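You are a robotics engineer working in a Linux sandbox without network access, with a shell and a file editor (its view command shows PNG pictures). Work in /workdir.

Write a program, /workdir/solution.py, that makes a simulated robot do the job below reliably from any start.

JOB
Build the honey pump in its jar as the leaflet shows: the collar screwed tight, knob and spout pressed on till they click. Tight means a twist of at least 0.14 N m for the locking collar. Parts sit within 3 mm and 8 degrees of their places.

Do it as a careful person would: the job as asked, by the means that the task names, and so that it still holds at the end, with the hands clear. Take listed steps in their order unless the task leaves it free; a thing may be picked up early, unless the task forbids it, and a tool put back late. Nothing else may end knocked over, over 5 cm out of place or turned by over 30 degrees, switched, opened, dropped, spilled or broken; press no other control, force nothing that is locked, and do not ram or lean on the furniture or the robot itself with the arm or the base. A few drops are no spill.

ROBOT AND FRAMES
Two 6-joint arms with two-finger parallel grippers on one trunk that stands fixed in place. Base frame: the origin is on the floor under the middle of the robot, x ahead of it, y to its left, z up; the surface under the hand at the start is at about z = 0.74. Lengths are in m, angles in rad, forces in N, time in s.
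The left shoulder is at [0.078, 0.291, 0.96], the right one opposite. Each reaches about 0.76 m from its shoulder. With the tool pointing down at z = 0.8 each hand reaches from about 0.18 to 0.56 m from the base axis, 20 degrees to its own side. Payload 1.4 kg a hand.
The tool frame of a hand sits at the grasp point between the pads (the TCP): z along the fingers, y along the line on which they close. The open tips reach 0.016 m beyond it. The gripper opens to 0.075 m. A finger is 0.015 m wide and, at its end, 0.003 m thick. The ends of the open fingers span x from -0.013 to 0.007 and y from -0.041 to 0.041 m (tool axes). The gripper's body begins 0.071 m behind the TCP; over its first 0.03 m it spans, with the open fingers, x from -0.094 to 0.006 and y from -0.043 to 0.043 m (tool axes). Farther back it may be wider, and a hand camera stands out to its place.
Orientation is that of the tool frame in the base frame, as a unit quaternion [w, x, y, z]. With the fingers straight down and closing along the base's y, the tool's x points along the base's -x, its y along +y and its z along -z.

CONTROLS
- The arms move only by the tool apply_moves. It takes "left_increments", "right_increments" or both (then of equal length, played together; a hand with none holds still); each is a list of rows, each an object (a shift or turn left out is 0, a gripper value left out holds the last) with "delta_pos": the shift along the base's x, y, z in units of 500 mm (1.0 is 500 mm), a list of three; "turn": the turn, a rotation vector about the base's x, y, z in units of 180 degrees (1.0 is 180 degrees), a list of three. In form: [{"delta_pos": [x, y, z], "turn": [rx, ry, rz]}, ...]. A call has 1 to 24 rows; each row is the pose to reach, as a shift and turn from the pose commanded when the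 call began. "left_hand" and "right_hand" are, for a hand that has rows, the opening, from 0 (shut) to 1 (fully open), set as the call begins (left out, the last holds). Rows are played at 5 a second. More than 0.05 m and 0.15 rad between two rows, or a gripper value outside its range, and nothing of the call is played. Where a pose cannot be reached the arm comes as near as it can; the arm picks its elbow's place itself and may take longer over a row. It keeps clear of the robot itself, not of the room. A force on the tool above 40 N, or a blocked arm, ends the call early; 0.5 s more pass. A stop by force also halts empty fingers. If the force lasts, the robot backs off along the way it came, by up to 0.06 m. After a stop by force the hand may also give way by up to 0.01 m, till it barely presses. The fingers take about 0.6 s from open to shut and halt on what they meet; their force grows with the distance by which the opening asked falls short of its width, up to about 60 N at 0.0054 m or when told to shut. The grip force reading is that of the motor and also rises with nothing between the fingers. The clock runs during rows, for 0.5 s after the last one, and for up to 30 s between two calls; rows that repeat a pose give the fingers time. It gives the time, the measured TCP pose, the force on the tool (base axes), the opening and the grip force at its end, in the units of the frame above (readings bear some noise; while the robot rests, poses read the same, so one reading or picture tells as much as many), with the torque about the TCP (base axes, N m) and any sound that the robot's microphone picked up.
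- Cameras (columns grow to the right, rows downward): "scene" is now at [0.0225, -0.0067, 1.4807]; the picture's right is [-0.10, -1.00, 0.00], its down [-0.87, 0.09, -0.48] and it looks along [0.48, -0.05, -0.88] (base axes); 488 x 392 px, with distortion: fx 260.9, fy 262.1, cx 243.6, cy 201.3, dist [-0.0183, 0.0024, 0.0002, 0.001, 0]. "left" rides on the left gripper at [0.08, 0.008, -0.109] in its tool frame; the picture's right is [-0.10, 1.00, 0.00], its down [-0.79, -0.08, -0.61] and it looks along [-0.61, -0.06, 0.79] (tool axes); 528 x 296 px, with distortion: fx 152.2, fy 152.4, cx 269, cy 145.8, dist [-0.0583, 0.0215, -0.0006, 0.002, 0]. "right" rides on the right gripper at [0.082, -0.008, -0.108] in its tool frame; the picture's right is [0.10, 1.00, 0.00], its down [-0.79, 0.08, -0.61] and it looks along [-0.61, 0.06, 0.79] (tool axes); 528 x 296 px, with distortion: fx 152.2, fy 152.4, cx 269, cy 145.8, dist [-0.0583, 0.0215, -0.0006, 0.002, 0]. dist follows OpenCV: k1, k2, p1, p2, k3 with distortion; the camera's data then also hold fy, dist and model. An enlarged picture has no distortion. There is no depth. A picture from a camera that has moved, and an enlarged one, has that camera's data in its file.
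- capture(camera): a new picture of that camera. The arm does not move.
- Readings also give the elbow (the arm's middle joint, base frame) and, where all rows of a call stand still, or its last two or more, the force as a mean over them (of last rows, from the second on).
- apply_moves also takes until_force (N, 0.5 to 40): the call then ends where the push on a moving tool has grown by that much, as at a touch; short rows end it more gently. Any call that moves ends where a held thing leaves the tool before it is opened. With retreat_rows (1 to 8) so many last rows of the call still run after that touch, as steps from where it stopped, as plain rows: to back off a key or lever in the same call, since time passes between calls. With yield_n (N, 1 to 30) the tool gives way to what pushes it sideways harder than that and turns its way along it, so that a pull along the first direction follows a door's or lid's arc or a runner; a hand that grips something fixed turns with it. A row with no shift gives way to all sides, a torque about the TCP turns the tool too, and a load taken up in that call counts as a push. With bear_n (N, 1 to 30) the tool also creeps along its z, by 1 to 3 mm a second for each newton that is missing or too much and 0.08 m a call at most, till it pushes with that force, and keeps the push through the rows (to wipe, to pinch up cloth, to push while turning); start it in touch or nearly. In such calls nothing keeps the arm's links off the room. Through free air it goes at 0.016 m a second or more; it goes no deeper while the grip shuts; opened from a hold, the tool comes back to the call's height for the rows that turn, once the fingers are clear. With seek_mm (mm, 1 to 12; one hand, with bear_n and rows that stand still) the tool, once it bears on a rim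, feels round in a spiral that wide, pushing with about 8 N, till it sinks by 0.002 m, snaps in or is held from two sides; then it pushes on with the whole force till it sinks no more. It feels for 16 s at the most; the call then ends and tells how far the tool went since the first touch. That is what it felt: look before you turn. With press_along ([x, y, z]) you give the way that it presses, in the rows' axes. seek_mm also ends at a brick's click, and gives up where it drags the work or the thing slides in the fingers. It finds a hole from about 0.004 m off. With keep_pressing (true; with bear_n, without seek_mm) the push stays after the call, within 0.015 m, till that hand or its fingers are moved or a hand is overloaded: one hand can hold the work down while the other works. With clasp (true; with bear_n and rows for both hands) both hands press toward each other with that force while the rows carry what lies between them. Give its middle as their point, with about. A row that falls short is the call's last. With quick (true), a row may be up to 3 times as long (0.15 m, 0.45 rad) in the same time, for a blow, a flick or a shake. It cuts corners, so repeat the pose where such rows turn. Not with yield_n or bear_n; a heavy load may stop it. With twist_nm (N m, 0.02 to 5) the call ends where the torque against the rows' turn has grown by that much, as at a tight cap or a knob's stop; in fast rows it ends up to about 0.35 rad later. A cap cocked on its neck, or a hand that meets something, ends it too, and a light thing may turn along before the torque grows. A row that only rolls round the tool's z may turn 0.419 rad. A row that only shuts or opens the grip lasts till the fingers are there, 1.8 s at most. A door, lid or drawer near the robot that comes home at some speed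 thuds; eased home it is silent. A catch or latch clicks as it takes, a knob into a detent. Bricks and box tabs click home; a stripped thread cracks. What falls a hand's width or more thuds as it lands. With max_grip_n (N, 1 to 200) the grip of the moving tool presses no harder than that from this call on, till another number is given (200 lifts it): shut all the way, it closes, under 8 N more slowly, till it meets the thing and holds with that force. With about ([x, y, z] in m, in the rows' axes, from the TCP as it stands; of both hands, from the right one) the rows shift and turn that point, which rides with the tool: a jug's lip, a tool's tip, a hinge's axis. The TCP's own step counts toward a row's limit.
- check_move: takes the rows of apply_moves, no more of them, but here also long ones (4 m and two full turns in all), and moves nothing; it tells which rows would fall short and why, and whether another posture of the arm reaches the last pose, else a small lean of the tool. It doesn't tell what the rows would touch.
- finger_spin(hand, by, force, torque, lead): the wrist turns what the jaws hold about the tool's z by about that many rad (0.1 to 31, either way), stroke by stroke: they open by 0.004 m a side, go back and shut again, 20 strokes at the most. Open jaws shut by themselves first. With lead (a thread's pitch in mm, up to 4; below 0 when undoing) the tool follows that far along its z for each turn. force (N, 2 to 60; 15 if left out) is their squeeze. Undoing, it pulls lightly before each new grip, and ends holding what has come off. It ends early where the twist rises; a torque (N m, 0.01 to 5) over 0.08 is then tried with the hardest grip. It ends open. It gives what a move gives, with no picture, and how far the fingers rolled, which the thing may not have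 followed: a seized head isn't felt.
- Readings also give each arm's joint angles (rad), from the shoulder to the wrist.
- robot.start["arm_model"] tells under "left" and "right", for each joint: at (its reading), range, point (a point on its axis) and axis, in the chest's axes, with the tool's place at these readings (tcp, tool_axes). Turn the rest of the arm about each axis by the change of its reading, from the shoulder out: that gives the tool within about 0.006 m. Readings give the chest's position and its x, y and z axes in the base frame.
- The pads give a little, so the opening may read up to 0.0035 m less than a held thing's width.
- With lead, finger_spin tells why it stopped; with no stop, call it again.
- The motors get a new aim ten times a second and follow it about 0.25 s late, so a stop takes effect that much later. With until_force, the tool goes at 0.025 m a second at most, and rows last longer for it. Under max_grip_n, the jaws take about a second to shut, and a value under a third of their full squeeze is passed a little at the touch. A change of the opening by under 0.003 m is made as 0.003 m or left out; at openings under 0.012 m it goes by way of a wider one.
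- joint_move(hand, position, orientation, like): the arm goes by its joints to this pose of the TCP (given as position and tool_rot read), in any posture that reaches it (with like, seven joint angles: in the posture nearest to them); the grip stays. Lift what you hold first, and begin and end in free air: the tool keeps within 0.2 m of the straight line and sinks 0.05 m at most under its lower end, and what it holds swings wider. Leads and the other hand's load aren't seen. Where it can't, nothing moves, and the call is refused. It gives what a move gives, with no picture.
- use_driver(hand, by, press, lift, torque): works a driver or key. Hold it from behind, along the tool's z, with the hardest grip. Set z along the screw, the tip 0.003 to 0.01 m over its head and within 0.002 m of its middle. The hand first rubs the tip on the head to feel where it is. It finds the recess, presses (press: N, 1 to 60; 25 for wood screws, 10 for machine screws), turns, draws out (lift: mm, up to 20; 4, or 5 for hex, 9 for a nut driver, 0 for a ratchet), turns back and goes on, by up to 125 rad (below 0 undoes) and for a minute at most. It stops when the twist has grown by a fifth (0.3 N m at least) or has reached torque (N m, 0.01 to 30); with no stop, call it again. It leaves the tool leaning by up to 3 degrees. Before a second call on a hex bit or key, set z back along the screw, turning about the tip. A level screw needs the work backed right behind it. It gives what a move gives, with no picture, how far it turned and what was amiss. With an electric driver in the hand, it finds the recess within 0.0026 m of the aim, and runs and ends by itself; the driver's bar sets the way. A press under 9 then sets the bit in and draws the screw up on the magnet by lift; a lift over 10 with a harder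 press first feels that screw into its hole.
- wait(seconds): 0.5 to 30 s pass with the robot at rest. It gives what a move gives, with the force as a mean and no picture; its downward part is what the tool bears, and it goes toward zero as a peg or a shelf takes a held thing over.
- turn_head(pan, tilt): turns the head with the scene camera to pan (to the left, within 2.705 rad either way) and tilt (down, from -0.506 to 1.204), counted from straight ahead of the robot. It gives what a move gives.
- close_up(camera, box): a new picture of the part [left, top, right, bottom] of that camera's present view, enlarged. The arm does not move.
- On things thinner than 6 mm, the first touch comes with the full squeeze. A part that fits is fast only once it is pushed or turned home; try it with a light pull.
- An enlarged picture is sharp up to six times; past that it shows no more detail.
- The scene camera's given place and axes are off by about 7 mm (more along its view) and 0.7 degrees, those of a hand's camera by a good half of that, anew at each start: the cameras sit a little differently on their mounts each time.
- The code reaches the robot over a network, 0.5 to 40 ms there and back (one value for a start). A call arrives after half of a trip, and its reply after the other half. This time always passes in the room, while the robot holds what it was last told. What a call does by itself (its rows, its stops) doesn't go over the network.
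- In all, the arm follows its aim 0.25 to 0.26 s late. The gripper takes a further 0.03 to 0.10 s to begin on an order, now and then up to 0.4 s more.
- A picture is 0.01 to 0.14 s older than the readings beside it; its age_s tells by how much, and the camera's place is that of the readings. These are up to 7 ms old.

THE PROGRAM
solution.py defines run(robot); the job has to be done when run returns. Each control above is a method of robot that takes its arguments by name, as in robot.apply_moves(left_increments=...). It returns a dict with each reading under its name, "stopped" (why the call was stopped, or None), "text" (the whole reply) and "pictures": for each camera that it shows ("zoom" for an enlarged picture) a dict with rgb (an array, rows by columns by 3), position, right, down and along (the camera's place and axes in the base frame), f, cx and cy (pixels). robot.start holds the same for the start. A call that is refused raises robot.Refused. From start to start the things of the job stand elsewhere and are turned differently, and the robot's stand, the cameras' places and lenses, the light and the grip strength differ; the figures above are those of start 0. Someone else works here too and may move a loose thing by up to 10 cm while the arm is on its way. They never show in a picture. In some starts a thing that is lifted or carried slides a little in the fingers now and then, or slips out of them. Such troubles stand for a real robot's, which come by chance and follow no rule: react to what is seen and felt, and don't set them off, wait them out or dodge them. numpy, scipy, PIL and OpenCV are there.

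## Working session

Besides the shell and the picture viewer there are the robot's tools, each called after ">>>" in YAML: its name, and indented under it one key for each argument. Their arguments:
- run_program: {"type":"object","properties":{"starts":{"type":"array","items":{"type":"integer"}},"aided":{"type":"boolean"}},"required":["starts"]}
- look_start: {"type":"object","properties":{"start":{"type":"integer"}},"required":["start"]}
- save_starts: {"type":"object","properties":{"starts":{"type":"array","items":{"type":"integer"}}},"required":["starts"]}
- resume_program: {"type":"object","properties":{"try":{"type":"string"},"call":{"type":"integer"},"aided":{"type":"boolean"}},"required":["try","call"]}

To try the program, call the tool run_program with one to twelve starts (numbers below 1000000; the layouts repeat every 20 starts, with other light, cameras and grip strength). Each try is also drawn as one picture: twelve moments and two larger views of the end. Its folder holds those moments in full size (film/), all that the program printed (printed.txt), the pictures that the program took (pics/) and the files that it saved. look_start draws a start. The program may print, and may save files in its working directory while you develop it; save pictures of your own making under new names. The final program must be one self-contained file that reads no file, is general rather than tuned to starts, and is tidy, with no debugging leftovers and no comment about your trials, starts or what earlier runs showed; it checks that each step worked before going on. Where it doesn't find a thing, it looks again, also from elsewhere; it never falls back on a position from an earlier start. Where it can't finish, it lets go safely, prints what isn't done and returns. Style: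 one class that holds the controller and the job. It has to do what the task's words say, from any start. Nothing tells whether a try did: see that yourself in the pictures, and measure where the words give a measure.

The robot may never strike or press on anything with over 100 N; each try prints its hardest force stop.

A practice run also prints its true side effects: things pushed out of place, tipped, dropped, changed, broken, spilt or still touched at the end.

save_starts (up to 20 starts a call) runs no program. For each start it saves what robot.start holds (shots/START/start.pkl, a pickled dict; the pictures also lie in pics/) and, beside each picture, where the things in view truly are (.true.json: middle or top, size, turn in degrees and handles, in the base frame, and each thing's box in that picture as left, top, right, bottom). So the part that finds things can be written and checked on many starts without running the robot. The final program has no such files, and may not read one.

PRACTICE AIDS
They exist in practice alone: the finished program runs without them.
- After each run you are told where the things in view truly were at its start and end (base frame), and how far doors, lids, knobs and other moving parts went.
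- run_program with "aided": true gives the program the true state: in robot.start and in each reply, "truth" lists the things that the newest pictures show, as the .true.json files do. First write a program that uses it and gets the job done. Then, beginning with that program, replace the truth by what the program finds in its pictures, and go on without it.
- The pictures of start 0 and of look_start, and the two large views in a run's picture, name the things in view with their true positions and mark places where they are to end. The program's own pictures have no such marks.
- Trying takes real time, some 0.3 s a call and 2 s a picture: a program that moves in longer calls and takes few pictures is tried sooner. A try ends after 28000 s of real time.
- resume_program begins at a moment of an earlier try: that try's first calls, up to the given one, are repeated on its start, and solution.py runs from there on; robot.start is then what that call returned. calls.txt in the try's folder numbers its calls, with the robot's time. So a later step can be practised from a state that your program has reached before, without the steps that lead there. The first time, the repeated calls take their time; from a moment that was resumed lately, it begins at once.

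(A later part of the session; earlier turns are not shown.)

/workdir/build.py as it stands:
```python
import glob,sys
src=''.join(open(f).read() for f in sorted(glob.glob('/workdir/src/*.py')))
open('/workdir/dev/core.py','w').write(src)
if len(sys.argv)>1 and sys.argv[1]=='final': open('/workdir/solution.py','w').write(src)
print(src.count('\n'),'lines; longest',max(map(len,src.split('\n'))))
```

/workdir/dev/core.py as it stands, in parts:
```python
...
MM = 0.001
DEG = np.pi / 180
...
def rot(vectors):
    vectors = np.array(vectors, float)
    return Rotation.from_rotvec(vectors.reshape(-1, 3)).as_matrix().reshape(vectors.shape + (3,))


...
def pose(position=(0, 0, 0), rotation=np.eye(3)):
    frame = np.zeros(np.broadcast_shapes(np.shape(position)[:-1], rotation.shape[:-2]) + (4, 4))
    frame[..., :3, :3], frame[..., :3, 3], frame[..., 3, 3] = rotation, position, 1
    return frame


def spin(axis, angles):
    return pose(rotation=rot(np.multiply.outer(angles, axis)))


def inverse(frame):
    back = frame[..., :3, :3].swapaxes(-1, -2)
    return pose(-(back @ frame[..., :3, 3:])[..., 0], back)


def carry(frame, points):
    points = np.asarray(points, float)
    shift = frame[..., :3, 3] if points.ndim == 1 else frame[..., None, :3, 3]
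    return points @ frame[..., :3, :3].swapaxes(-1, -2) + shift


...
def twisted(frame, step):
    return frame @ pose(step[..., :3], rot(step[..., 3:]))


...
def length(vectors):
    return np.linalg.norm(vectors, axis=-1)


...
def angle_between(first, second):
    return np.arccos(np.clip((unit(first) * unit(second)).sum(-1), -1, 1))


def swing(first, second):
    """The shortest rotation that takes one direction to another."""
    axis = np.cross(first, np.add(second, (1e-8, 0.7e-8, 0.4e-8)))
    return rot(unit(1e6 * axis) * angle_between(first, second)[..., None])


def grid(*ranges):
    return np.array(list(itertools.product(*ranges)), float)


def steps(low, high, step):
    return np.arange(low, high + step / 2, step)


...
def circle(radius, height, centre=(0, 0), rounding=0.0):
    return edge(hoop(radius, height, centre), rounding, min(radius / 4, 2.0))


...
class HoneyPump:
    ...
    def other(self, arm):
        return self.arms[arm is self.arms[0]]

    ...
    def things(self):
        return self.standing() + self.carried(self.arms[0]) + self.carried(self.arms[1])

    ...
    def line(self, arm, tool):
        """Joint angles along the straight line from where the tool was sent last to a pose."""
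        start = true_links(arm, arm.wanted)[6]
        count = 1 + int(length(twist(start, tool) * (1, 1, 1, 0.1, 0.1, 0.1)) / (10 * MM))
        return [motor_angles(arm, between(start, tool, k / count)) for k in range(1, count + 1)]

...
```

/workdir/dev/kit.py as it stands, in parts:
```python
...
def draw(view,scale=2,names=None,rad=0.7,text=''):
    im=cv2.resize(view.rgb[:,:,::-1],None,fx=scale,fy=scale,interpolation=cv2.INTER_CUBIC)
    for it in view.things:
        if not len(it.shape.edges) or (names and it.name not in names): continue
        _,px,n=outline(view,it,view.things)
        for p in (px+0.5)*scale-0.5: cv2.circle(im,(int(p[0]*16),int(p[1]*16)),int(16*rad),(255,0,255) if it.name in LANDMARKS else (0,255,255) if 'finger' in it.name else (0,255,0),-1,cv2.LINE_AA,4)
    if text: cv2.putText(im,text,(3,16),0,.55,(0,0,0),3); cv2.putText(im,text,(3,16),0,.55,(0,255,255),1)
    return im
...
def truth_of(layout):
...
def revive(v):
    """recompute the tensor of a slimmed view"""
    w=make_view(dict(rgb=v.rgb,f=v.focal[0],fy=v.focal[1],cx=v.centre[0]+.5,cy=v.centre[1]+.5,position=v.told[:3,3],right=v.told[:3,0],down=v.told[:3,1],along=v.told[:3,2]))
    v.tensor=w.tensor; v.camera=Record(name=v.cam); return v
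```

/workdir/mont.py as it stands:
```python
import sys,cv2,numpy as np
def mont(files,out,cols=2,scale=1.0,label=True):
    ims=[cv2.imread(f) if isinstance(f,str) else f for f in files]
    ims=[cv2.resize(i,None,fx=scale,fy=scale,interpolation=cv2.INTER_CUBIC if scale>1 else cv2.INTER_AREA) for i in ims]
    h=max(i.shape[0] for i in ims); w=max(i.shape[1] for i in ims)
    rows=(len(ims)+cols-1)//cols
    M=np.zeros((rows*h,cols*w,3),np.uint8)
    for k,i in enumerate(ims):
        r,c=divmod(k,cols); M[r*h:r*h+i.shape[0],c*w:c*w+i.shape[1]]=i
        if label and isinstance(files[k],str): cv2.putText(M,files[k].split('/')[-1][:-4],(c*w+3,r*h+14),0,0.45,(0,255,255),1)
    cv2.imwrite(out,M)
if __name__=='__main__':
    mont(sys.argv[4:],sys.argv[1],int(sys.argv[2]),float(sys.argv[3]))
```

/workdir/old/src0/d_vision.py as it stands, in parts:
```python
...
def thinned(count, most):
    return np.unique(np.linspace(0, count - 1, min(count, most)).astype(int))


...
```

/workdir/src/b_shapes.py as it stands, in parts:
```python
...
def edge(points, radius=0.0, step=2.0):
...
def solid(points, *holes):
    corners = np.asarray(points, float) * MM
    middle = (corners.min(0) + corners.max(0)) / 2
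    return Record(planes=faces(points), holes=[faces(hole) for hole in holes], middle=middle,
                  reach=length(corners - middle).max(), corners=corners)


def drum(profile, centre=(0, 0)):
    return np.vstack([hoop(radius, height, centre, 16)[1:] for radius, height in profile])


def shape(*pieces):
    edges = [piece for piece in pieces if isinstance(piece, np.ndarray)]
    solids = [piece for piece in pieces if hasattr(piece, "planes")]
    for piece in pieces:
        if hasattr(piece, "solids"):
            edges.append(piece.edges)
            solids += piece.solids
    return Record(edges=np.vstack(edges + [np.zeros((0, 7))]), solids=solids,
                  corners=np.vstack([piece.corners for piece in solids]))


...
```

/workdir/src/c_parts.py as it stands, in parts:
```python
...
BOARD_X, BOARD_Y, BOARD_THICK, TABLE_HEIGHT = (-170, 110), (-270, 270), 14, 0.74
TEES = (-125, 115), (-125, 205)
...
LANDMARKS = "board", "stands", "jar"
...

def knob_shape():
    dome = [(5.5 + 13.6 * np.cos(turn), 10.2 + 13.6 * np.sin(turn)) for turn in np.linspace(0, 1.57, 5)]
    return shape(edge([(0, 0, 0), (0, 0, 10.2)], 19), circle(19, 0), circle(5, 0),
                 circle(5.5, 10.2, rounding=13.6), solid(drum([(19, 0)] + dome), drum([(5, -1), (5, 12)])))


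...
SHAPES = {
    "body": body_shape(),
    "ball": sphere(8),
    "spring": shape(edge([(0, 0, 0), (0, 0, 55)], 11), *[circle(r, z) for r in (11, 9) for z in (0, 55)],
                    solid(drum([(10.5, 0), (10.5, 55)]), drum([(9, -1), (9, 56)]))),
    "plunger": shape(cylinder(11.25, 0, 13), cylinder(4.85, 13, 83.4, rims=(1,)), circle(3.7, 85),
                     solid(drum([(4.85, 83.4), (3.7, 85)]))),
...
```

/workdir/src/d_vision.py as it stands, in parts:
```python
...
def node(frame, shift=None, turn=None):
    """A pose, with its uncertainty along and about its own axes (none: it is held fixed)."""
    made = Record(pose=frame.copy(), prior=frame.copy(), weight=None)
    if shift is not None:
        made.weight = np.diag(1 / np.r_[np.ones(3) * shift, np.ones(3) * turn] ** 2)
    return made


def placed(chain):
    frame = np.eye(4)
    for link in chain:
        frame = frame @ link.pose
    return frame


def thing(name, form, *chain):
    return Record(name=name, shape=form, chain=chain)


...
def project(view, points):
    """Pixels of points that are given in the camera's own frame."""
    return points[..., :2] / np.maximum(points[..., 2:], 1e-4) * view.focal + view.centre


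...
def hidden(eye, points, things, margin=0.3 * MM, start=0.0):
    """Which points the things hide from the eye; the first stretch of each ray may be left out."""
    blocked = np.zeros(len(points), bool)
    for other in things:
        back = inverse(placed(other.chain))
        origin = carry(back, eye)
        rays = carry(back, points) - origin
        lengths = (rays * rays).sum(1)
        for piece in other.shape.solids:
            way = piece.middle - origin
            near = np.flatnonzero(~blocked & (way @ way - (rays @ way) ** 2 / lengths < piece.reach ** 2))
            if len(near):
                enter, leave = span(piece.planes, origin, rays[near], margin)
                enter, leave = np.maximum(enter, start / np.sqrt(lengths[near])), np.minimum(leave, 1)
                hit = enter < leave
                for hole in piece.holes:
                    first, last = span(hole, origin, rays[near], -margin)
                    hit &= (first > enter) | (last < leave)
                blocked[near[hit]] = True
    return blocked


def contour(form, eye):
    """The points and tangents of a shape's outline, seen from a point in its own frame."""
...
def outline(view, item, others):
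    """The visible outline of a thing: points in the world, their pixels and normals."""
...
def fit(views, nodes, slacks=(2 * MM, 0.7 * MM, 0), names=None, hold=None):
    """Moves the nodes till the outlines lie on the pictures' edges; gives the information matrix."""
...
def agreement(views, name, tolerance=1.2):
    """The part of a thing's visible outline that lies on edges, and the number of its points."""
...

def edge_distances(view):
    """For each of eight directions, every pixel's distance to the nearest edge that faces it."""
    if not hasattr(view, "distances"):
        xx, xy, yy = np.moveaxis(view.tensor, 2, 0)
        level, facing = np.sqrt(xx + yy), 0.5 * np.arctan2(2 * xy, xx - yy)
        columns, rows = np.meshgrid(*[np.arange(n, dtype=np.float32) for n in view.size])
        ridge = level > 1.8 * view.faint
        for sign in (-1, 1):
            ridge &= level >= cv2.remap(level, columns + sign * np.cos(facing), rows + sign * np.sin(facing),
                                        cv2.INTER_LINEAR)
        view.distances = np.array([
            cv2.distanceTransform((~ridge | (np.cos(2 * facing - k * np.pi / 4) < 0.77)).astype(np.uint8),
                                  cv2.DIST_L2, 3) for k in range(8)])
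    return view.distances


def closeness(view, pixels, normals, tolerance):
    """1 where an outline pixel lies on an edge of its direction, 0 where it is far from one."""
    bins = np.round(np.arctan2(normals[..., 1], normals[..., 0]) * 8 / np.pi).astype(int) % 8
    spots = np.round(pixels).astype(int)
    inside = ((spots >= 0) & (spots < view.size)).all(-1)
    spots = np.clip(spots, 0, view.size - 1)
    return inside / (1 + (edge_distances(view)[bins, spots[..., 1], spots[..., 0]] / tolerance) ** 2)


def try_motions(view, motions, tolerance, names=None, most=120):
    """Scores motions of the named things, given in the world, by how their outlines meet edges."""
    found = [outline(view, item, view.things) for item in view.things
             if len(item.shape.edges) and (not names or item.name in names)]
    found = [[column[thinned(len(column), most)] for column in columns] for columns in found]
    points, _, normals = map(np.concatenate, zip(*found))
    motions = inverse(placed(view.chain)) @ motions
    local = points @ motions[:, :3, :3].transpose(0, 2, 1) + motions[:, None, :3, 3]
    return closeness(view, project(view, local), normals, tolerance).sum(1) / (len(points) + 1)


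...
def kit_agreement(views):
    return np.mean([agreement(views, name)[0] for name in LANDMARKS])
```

View /tmp/o1.png

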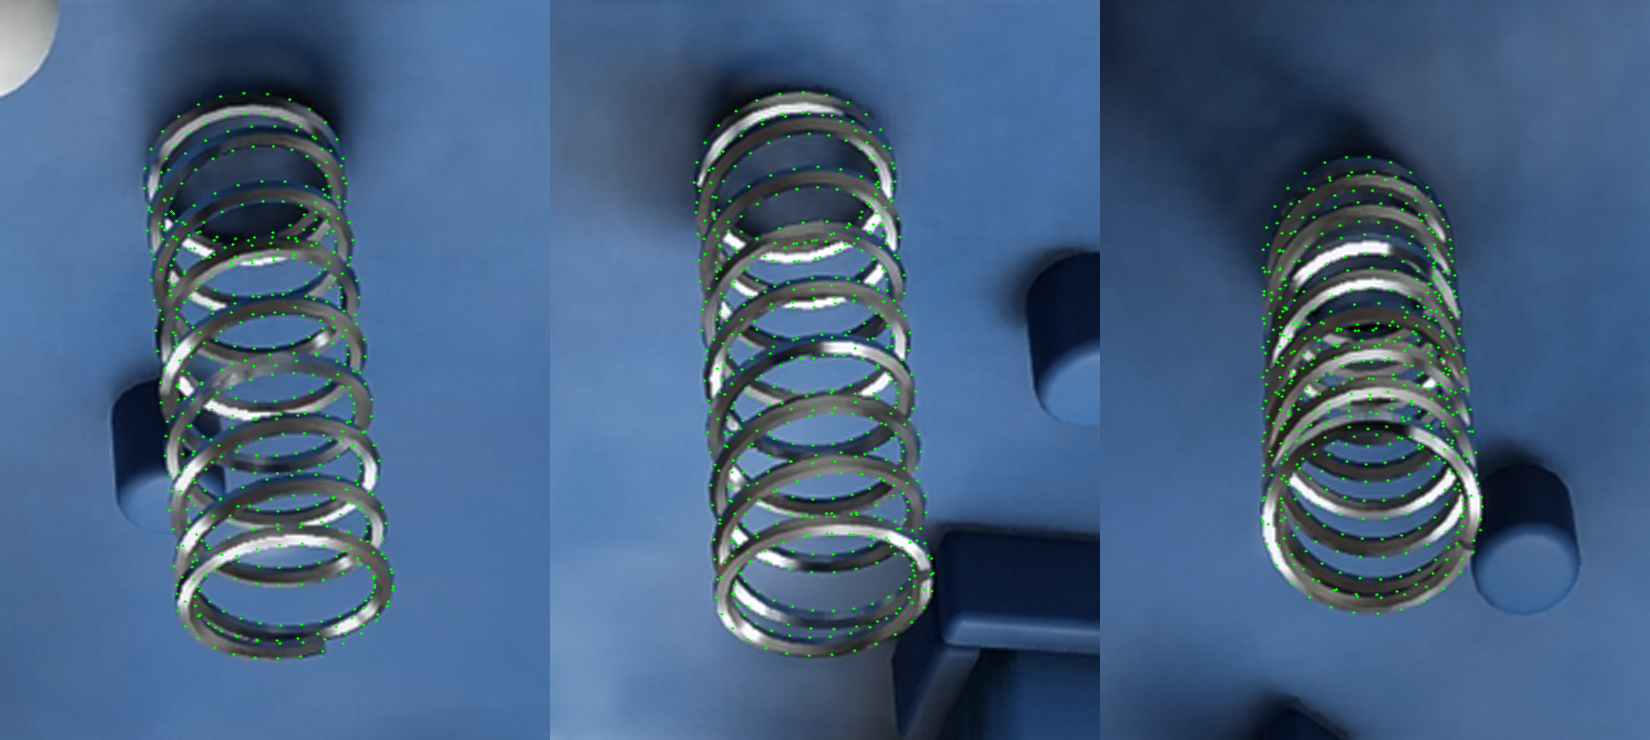

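```bash
cd /workdir && python3 - <<'E'
s=open('src/b_shapes.py').read()
s=s.replace("def shape(*pieces):","def shape(*pieces, opaque=True):")
s=s.replace("""    return Record(edges=np.vstack(edges + [np.zeros((0, 7))]), solids=solids,
                  corners=np.vstack([piece.corners for piece in solids]))""","""    corners = np.vstack([piece.corners for piece in solids])
    middle = (corners.min(0) + corners.max(0)) / 2
    return Record(edges=np.vstack(edges + [np.zeros((0, 7))]), solids=solids, opaque=opaque, corners=corners,
                  middle=middle, reach=length(corners - middle).max())""")
open('src/b_shapes.py','w').write(s)
s=open('src/c_parts.py').read()
a=s.index('    "spring": shape('); b=s.index('    "plunger"')
s=s[:a]+'    "spring": spring_shape(),\n'+s[b:]
s=s.replace("def knob_shape():",'''def spring_shape():
    turns = np.linspace(0, 9.5, 300)
    wire = np.c_[10.05 * np.cos(2 * np.pi * turns), 10.05 * np.sin(2 * np.pi * turns),
                 np.interp(turns, (1.05, 8.45), (1.1, 54.1))]
    return shape(edge(wire, 0.9, 4), solid(drum([(11, 0), (11, 55)])), opaque=False)


def knob_shape():''')
open('src/c_parts.py','w').write(s)
s=open('src/d_vision.py').read()
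s=s.replace("""    for other in things:
        back =""","""    for other in (other for other in things if other.shape.opaque):
        back =""")
a=s.index("def edge_distances("); b=s.index("def closeness(")
s=s[:a]+'''def edge_distances(view, ignored=False):
    """For each of eight directions, every pixel's distance to the nearest edge that faces it."""
    xx, xy, yy = np.moveaxis(view.tensor, 2, 0)
    level, facing = np.sqrt(xx + yy), 0.5 * np.arctan2(2 * xy, xx - yy)
    columns, rows = np.meshgrid(*[np.arange(n, dtype=np.float32) for n in view.size])
    ridge = (level > 1.8 * view.faint) > ignored
    for sign in (-1, 1):
        ridge &= level >= cv2.remap(level, columns + sign * np.cos(facing), rows + sign * np.sin(facing),
                                    cv2.INTER_LINEAR)
    return np.array([cv2.distanceTransform((~ridge | (np.cos(2 * facing - k * np.pi / 4) < 0.77)).astype(np.uint8),
                                           cv2.DIST_L2, 3) for k in range(8)])


def look_up(maps, pixels, normals):
    """The values of eight maps, one for each direction, at outline pixels (0 outside of the picture)."""
    bins = np.round(np.arctan2(normals[..., 1], normals[..., 0]) * (8 / np.pi)).astype(int) % 8
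    size = maps.shape[:0:-1]
    spots = np.clip(pixels + 0.5, -1, size).astype(int)
    inside = (spots.min(-1) > 0) & (spots[..., 0] < size[0]) & (spots[..., 1] < size[1])
    return inside * maps[bins, inside * spots[..., 1], inside * spots[..., 0]]


'''+s[s.index("def try_motions("):]
s=s.replace("    return closeness(view, project(view, local), normals, tolerance).sum(1) / (len(points) + 1)","    closeness = 1 / (1 + (edge_distances(view) / tolerance) ** 2)\n    return look_up(closeness, project(view, local), normals).sum(1) / (len(points) + 1)")
s=s.replace("""    return np.mean([agreement(views, name)[0] for name in LANDMARKS])""","""    shares, counts = np.transpose([agreement(views, name) for name in LANDMARKS])
    return shares @ np.minimum(counts, 60) / max(np.minimum(counts, 60).sum(), 100)""")
open('src/d_vision.py','w').write(s)
E
cat > src/d_wfind.py <<'E'


# ---------------------------------------------------------------- finding loose parts

SEARCH_AREA = grid(steps(-230, 210, 5), steps(-340, 330, 5), [0]) * MM


def ground(points):
    """The height of the board or the table under points."""
    x, y = points[..., 0] / MM, points[..., 1] / MM
    return -BOARD_THICK * MM * ((np.abs(x - np.mean(BOARD_X)) > np.ptp(BOARD_X) / 2 - 2) | (np.abs(y) > BOARD_Y[1] - 2))


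def headroom(form, frames):
    """How far a shape in these poses is above the ground."""
    points = carry(frames, form.corners[thinned(len(form.corners), 61)])
    return (points[..., 2] - ground(points)).min(-1)


def sketches(form, count=40):
    """A shape's visible outline, thinned out, from each of many sides."""
    if not hasattr(form, "sides"):
        height, turn = np.linspace(-0.995, 0.995, 200), 2.39996 * np.arange(200)
        form.sides = np.c_[np.sqrt(1 - height ** 2)[:, None] * np.c_[np.cos(turn), np.sin(turn)], height]
        form.sketches = []
        for eye in form.middle + 0.45 * form.sides:
            points, tangents = contour(form, eye)
            seen = np.flatnonzero(~hidden(eye, points, [thing("", form)]))
            form.sketches.append(np.c_[points, tangents][seen[np.linspace(0, len(seen) - 1, count).astype(int)]])
        form.sketches = np.array(form.sketches, np.float32)
    return form.sides, form.sketches


def tints(view):
    """Where the picture is red, where yellow and where neither of these nor green."""
    red, green, blue = np.moveaxis(cv2.GaussianBlur(view.rgb, (0, 0), 1).astype(np.float32) + 8, 2, 0)
    masks = {"red": (red > 1.9 * green) & (red > 1.9 * blue), "yellow": (green > 1.6 * blue) & (red > 0.9 * green)}
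    masks["plain"] = ~(masks["red"] | masks["yellow"] | (green > 1.15 * np.maximum(red, blue)))
    return masks


def clues(view):
    """What a view shows beyond the things that are known: its other edges, and how far each pixel sees."""
    back, shape_of = inverse(placed(view.chain)), view.size[::-1]
    depth, explained = np.full(shape_of, 9, np.float32), np.zeros(shape_of, np.uint8)
    scale = view.focal[0] * MM / length(back[:3, 3])
    for item in view.things:
        _, pixels, normals = outline(view, item, view.things)
        for pixel, along in zip(pixels, normals[:, ::-1] * (3.5, -3.5) * scale):
            cv2.line(explained, *np.int32([pixel - along, pixel + along]).tolist(), 1, 3)
        for piece in item.shape.solids if item.name not in ("board", "table", "room") else ():
            corners = carry(back @ placed(item.chain), piece.corners)
            hull = cv2.convexHull(np.int32(project(view, corners[corners[:, 2] > 0.03]).clip(-3000, 3000)))
            if hull is not None:
                cover = cv2.fillConvexPoly(np.zeros(shape_of, np.uint8), hull, 1) > 0
                depth[cover] = np.minimum(depth[cover], corners[:, 2].mean())
                explained[cover] |= item.name != "jar"
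    distances = edge_distances(view, explained > 0)
    return Record(view=view, back=back, depth=depth, scale=scale, distances=distances, tints=tints(view),
                  covered=cv2.erode(np.uint8(depth < 9), np.ones((3, 3))) > 0)


def evidence(clue, tint, tolerance):
    """Eight maps of how much an outline pixel speaks for a part of this tint."""
    blur = max(tolerance * clue.scale, 1.0)
    close = 1 / (1 + (clue.distances / np.float32(blur)) ** 2)
    tinted = cv2.dilate(np.uint8(clue.tints[tint]), np.ones((2 * int(blur) + 3,) * 2)) > 0
    worth = np.where(tinted, close - 0.5 * close.mean(0) + (-0.2 if tint == "plain" else 0.1), -0.25)
    return worth * ~clue.covered


def weigh(form, frames, clue, maps):
    """How much a view speaks for each of these poses of a shape."""
    frames = (clue.back @ frames).astype(np.float32)
    middles = carry(frames, form.middle)
    off = np.abs(project(clue.view, middles) - clue.view.size / 2) - clue.view.size / 2
    seen = np.flatnonzero(off.max(1) < form.reach / MM * clue.scale / 2)
    sides, library = sketches(form)
    sketch = library[(-(middles[seen, None] @ frames[seen, :3, :3])[:, 0] @ sides.T).argmax(1)]
    turned = frames[seen, :3, :3].swapaxes(1, 2)
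    local, tangents = sketch[..., :3] @ turned + frames[seen, None, :3, 3], sketch[..., 3:] @ turned
    along = tangents[..., :2] - local[..., :2] * (tangents[..., 2:] / local[..., 2:])
    scores = np.zeros(len(frames))
    scores[seen] = look_up(maps, project(clue.view, local), along[..., ::-1] * np.float32((1, -1))).mean(1)
    return scores


def busy_places(found, tint):
    """The places on the board and around it at which nearly all views show something of this tint."""
    places = SEARCH_AREA + np.outer(ground(SEARCH_AREA) + 10 * MM, Z)
    votes = np.zeros((2, len(places)))
    for clue in found:
        size = 2 * int(12 * clue.scale) + 1
        marks = (clue.distances.min(0) < 1) & (cv2.dilate(np.uint8(clue.tints[tint]), np.ones((3, 3))) > 0)
        busy = cv2.blur(np.float32(marks), (size, size)) * size > 0.8
        states = np.broadcast_to(np.where(clue.covered, 0, 2 - busy), (8,) + busy.shape)
        state = look_up(states, project(clue.view, carry(clue.back, places)), places)
        votes += state == 1, state == 2
    return places[votes[0] > 3 * votes[1]]


def likely_poses(part, views, chance):
    """A few poses of a part that the views speak for, bred from random ones on the ground."""
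    found = [clues(view) for view in views]
    places, form, count = busy_places(found, part.tint), part.shape, part.tries
    if not len(places):
        return []
    leans = chance.normal(0, 0.3, (count, 3)) * (1, 1, 0) * (chance.random((count, 1)) < 0.4)
    frames = (pose(chance.choice(places, count) + chance.normal(0, 3 * MM, (count, 3)), rot(leans))
              @ spin(Z, chance.uniform(0, 2 * np.pi, count)) @ pose(rotation=chance.choice(part.rests, count))
              @ chance.choice(part.symmetries, count) @ pose(-form.middle))
    for tolerance in 4, 3.5, 3, 2.5, 2, 1.5, 1.2:
        room = headroom(form, frames)
        frames[:, 2, 3] -= np.where((room < 0) | (chance.random(len(room)) < 0.7) | (tolerance > 3), room, 0)
        scores = sum(weigh(form, frames, clue, evidence(clue, part.tint, tolerance)) for clue in found)
        frames = frames[np.argsort(-scores)]
        kinds = np.c_[carry(frames, form.middle)[:, :2] / 0.012, frames[:, :3, 2] / 0.5].round()
        best = frames[np.sort(np.unique(kinds, axis=0, return_index=True)[1])[:int(12 * tolerance ** 2)]]
        spread = 0.5 * tolerance * MM * np.repeat([1, 2 / form.reach], 3) * chance.uniform(0.3, 1.5, (4000, 1))
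        frames = twisted(np.resize(best, (4000, 4, 4)) @ pose(form.middle), chance.normal(0, spread)) @ pose(-form.middle)
        frames[:len(best)] = best
    return best[:4]
E
cat > src/c_partz.py <<'E'


def kit_part(name, tint, ups, tries, round_one=False, **more):
    """A part of the pump: ups are its directions that can point up as it lies."""
    symmetries = spin(Z, steps(0, 345, 15) * DEG if round_one else [0.0])
    return Record(name=name, shape=SHAPES[name], tint=tint, rests=swing(np.array(ups, float), Z), tries=tries,
                  symmetries=symmetries, chain=(), **more)


def kit_parts():
    return [kit_part("knob", "red", [Z, -Z, X], 4000, True), kit_part("ring", "yellow", [Z, X], 3000, True),
            kit_part("lid", "plain", [Z], 15000), kit_part("body", "plain", [Z, X, -X], 40000),
            kit_part("collar", "plain", [Z, Z, -Z, X], 20000, True), kit_part("spout", "plain", [Y, -Y], 40000),
            kit_part("plunger", "plain", [Z, Z, X], 10000, True), kit_part("spring", "plain", [Z, X], 20000, True)]
E
cat > /tmp/det.py <<'E'
import sys; sys.path.insert(0,'/workdir/dev')
from kit import *
import os; 
runs=sorted(glob.glob('runs/018_*')+glob.glob('runs/019_*'),key=lambda r:int(r.split('start')[1])%20)
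sel=[int(a) for a in sys.argv[1:]]
for run in runs:
    lay=int(run.split('start')[1])%20
    if lay not in sel: continue
    D=pickle.load(open(run+'/survey.pkl','rb')); V=[revive(v) for v in D['views']]
    V=V[:4]+V[5::3]+V[6::3]
    for v in V:
        for it in v.things:
            f=it.shape; f.opaque=True
    T=truth_of(lay); o=np.array(T['jar']['centre'])*(1,1,0)+(0,0,.754)
    for tee in TEES:
        b=thing('ball',SHAPES['ball'],node(pose(np.r_[tee,14]*MM)))
        for v in V: v.things=v.things+[b]
    chance=np.random.default_rng(0); out=f'{lay:2d} '; t0=time.time()
    for part in kit_parts():
        t=time.time(); res=[]
        for f in likely_poses(part,V,chance):
            n=node(f,3*MM,8*DEG); it=thing(part.name,part.shape,n)
            for v in V: v.things.append(it)
            fit(V,[n],np.array([1.5,.8,0])*MM,[part.name]); a,c=agreement(V,part.name); res.append((a,c,it))
            for v in V: v.things.pop()
        if not res: out+=f'| {part.name[:4]} NONE '; continue
        a,c,it=max(res,key=lambda r:(r[0]-.2)*r[1]**.5)
        for v in V: v.things.append(it)
        F=it.chain[0].pose; e=length(carry(F,part.shape.middle)+o-T[part.name]['centre'])/MM; tilt=angle_between(F[:3,2],Z)/DEG; tt=T[part.name].get('tilt',0)
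        if part.name in('ring','spring'): tilt=min(tilt,180-tilt); tt=min(tt,180-tt)
        out+=f"| {part.name[:4]} {a:.2f} {e:4.1f} {tilt-tt:3.0f}{'!!' if e>3 or abs(tilt-tt)>8 else '  '}"
    print(out,'%.0fs'%(time.time()-t0),flush=True)
    mont([draw(v,1,rad=.5,names=list(SHAPES)) for v in V],f'/tmp/det{lay}.png',4,1)
E
python3 build.py; export OMP_NUM_THREADS=1; python3 /tmp/det.py 0 1 2 & python3 /tmp/det.py 3 4 5; wait
```

```text
1160 lines; longest 122
 0 | knob 0.83  6.5  43!!| ring 0.87  1.9   4  | lid 0.84  2.1   1  | body 0.74  1.2   1  | coll 0.79  1.6   0  | spou 0.69  3.5  -1!!| plun 0.71  0.9   1  | spri 0.48  9.0  18!! 20s
 3 | knob 0.92  1.5   5  | ring 0.81  3.1   3!!| lid 0.83  2.3   0  | body 0.76  0.9   0  | coll 0.70  1.2   2  | spou 0.56  1.8  -3  | plun 0.78  2.0   0  | spri 0.55  5.0   8!! 21s
 1 | knob 0.91  3.1 -15!!| ring 0.86  1.3   4  | lid 0.85  1.5   0  | body 0.51 20.1   0!!| coll 0.87  1.5   3  | spou 0.61  2.7  -0  | plun 0.75  1.3   0  | spri 0.54  1.1   1   19s
 4 | knob 0.86 10.6  30!!| ring 0.83  2.3   1  | lid 0.88  1.8   1  | body 0.69  3.4   1!!| coll 0.77  1.8  -1  | spou 0.63  1.5  -2  | plun 0.79  1.4   1  | spri 0.60  1.1   0   20s
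 2 | knob 0.93  1.5   1  | ring 0.86  1.4   1  | lid 0.88  1.5   0  | body 0.78  1.3   0  | coll 0.70 456.9  76!!| spou 0.63  1.9   0  | plun 0.79  1.2   1  | spri 0.50  2.2  -1   19s
 5 | knob 0.87  1.4   2  | ring 0.93  1.1   2  | lid 0.89  2.6   0  | body 0.73  1.4   1  | coll 0.75  1.2   2  | spou 0.57  3.7   0!!| plun 0.71  1.1   0  | spri 0.74 241.6  48!! 18s
```

```bash
cd /workdir && cat >> dev/kit.py <<'E'
def crops(V,point,radius=.06,size=230,names=None,most=6):
    """enlarged crops around a world point from the views that show it"""
    out=[]
    for v in V:
        p=carry(inverse(placed(v.chain)),point); c=project(v,p); r=v.focal[0]*radius/max(p[2],.01)
        if p[2]<=0 or (c<0).any() or (c>v.size).any(): continue
        s=size/2/r; im=cv2.warpAffine(v.rgb[:,:,::-1],np.array([[s,0,size/2-s*c[0]],[0,s,size/2-s*c[1]]]),(size,size),flags=cv2.INTER_CUBIC)
        for it in v.things:
            if len(it.shape.edges) and (it.name in names if names else True):
                for q in (outline(v,it,v.things)[1]-c)*s+size/2:
                    if (abs(q)<2000).all(): cv2.circle(im,(int(q[0]*16),int(q[1]*16)),9,(255,0,255) if it.name in LANDMARKS else (0,255,255) if 'finger' in it.name else (0,255,0),-1,cv2.LINE_AA,4)
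        out.append((-r,im))
    out=[im for _,im in sorted(out,key=lambda t:t[0])][:most]
    return out+[np.zeros((size,size,3),np.uint8)]*(most-len(out))
E
python3 - <<'E'
s=open('/tmp/det.py').read()
s=s.replace("        out+=f\"| {part.name[:4]} {a","        if e>4 or abs(tilt-tt)>12: bad+=crops(V,np.array(T[part.name]['centre'])-o,part.shape.reach*1.6,names=list(SHAPES))\n        out+=f\"| {part.name[:4]} {a")
s=s.replace("for run in runs:","bad=[]\nfor run in runs:")
s+="mont(bad,f'/tmp/bad{sel[0]}.png',6,1)\n"
open('/tmp/det.py','w').write(s)
E
export OMP_NUM_THREADS=1; python3 /tmp/det.py 0 1 & python3 /tmp/det.py 3 4 5; wait; python3 mont.py /tmp/o.png 1 1 /tmp/bad0.png /tmp/bad3.png
```

```text
 0 | knob 0.83  6.5  43!!| ring 0.87  1.9   4  | lid 0.84  2.1   1  | body 0.74  1.2   1  | coll 0.79  1.6   0  | spou 0.69  3.5  -1!!| plun 0.71  0.9   1  | spri 0.48  9.0  18!! 16s
 3 | knob 0.92  1.5   5  | ring 0.81  3.1   3!!| lid 0.83  2.3   0  | body 0.76  0.9   0  | coll 0.70  1.2   2  | spou 0.56  1.8  -3  | plun 0.78  2.0   0  | spri 0.55  5.0   8!! 16s
 1 | knob 0.91  3.1 -15!!| ring 0.86  1.3   4  | lid 0.85  1.5   0  | body 0.51 20.1   0!!| coll 0.87  1.5   3  | spou 0.61  2.7  -0  | plun 0.75  1.3   0  | spri 0.54  1.1   1   14s
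 4 | knob 0.86 10.6  30!!| ring 0.83  2.3   1  | lid 0.88  1.8   1  | body 0.69  3.4   1!!| coll 0.77  1.8  -1  | spou 0.63  1.5  -2  | plun 0.79  1.4   1  | spri 0.60  1.1   0   14s
 5 | knob 0.87  1.4   2  | ring 0.93  1.1   2  | lid 0.89  2.6   0  | body 0.73  1.4   1  | coll 0.75  1.2   2  | spou 0.57  3.7   0!!| plun 0.71  1.1   0  | spri 0.74 241.6  48!! 14s
```

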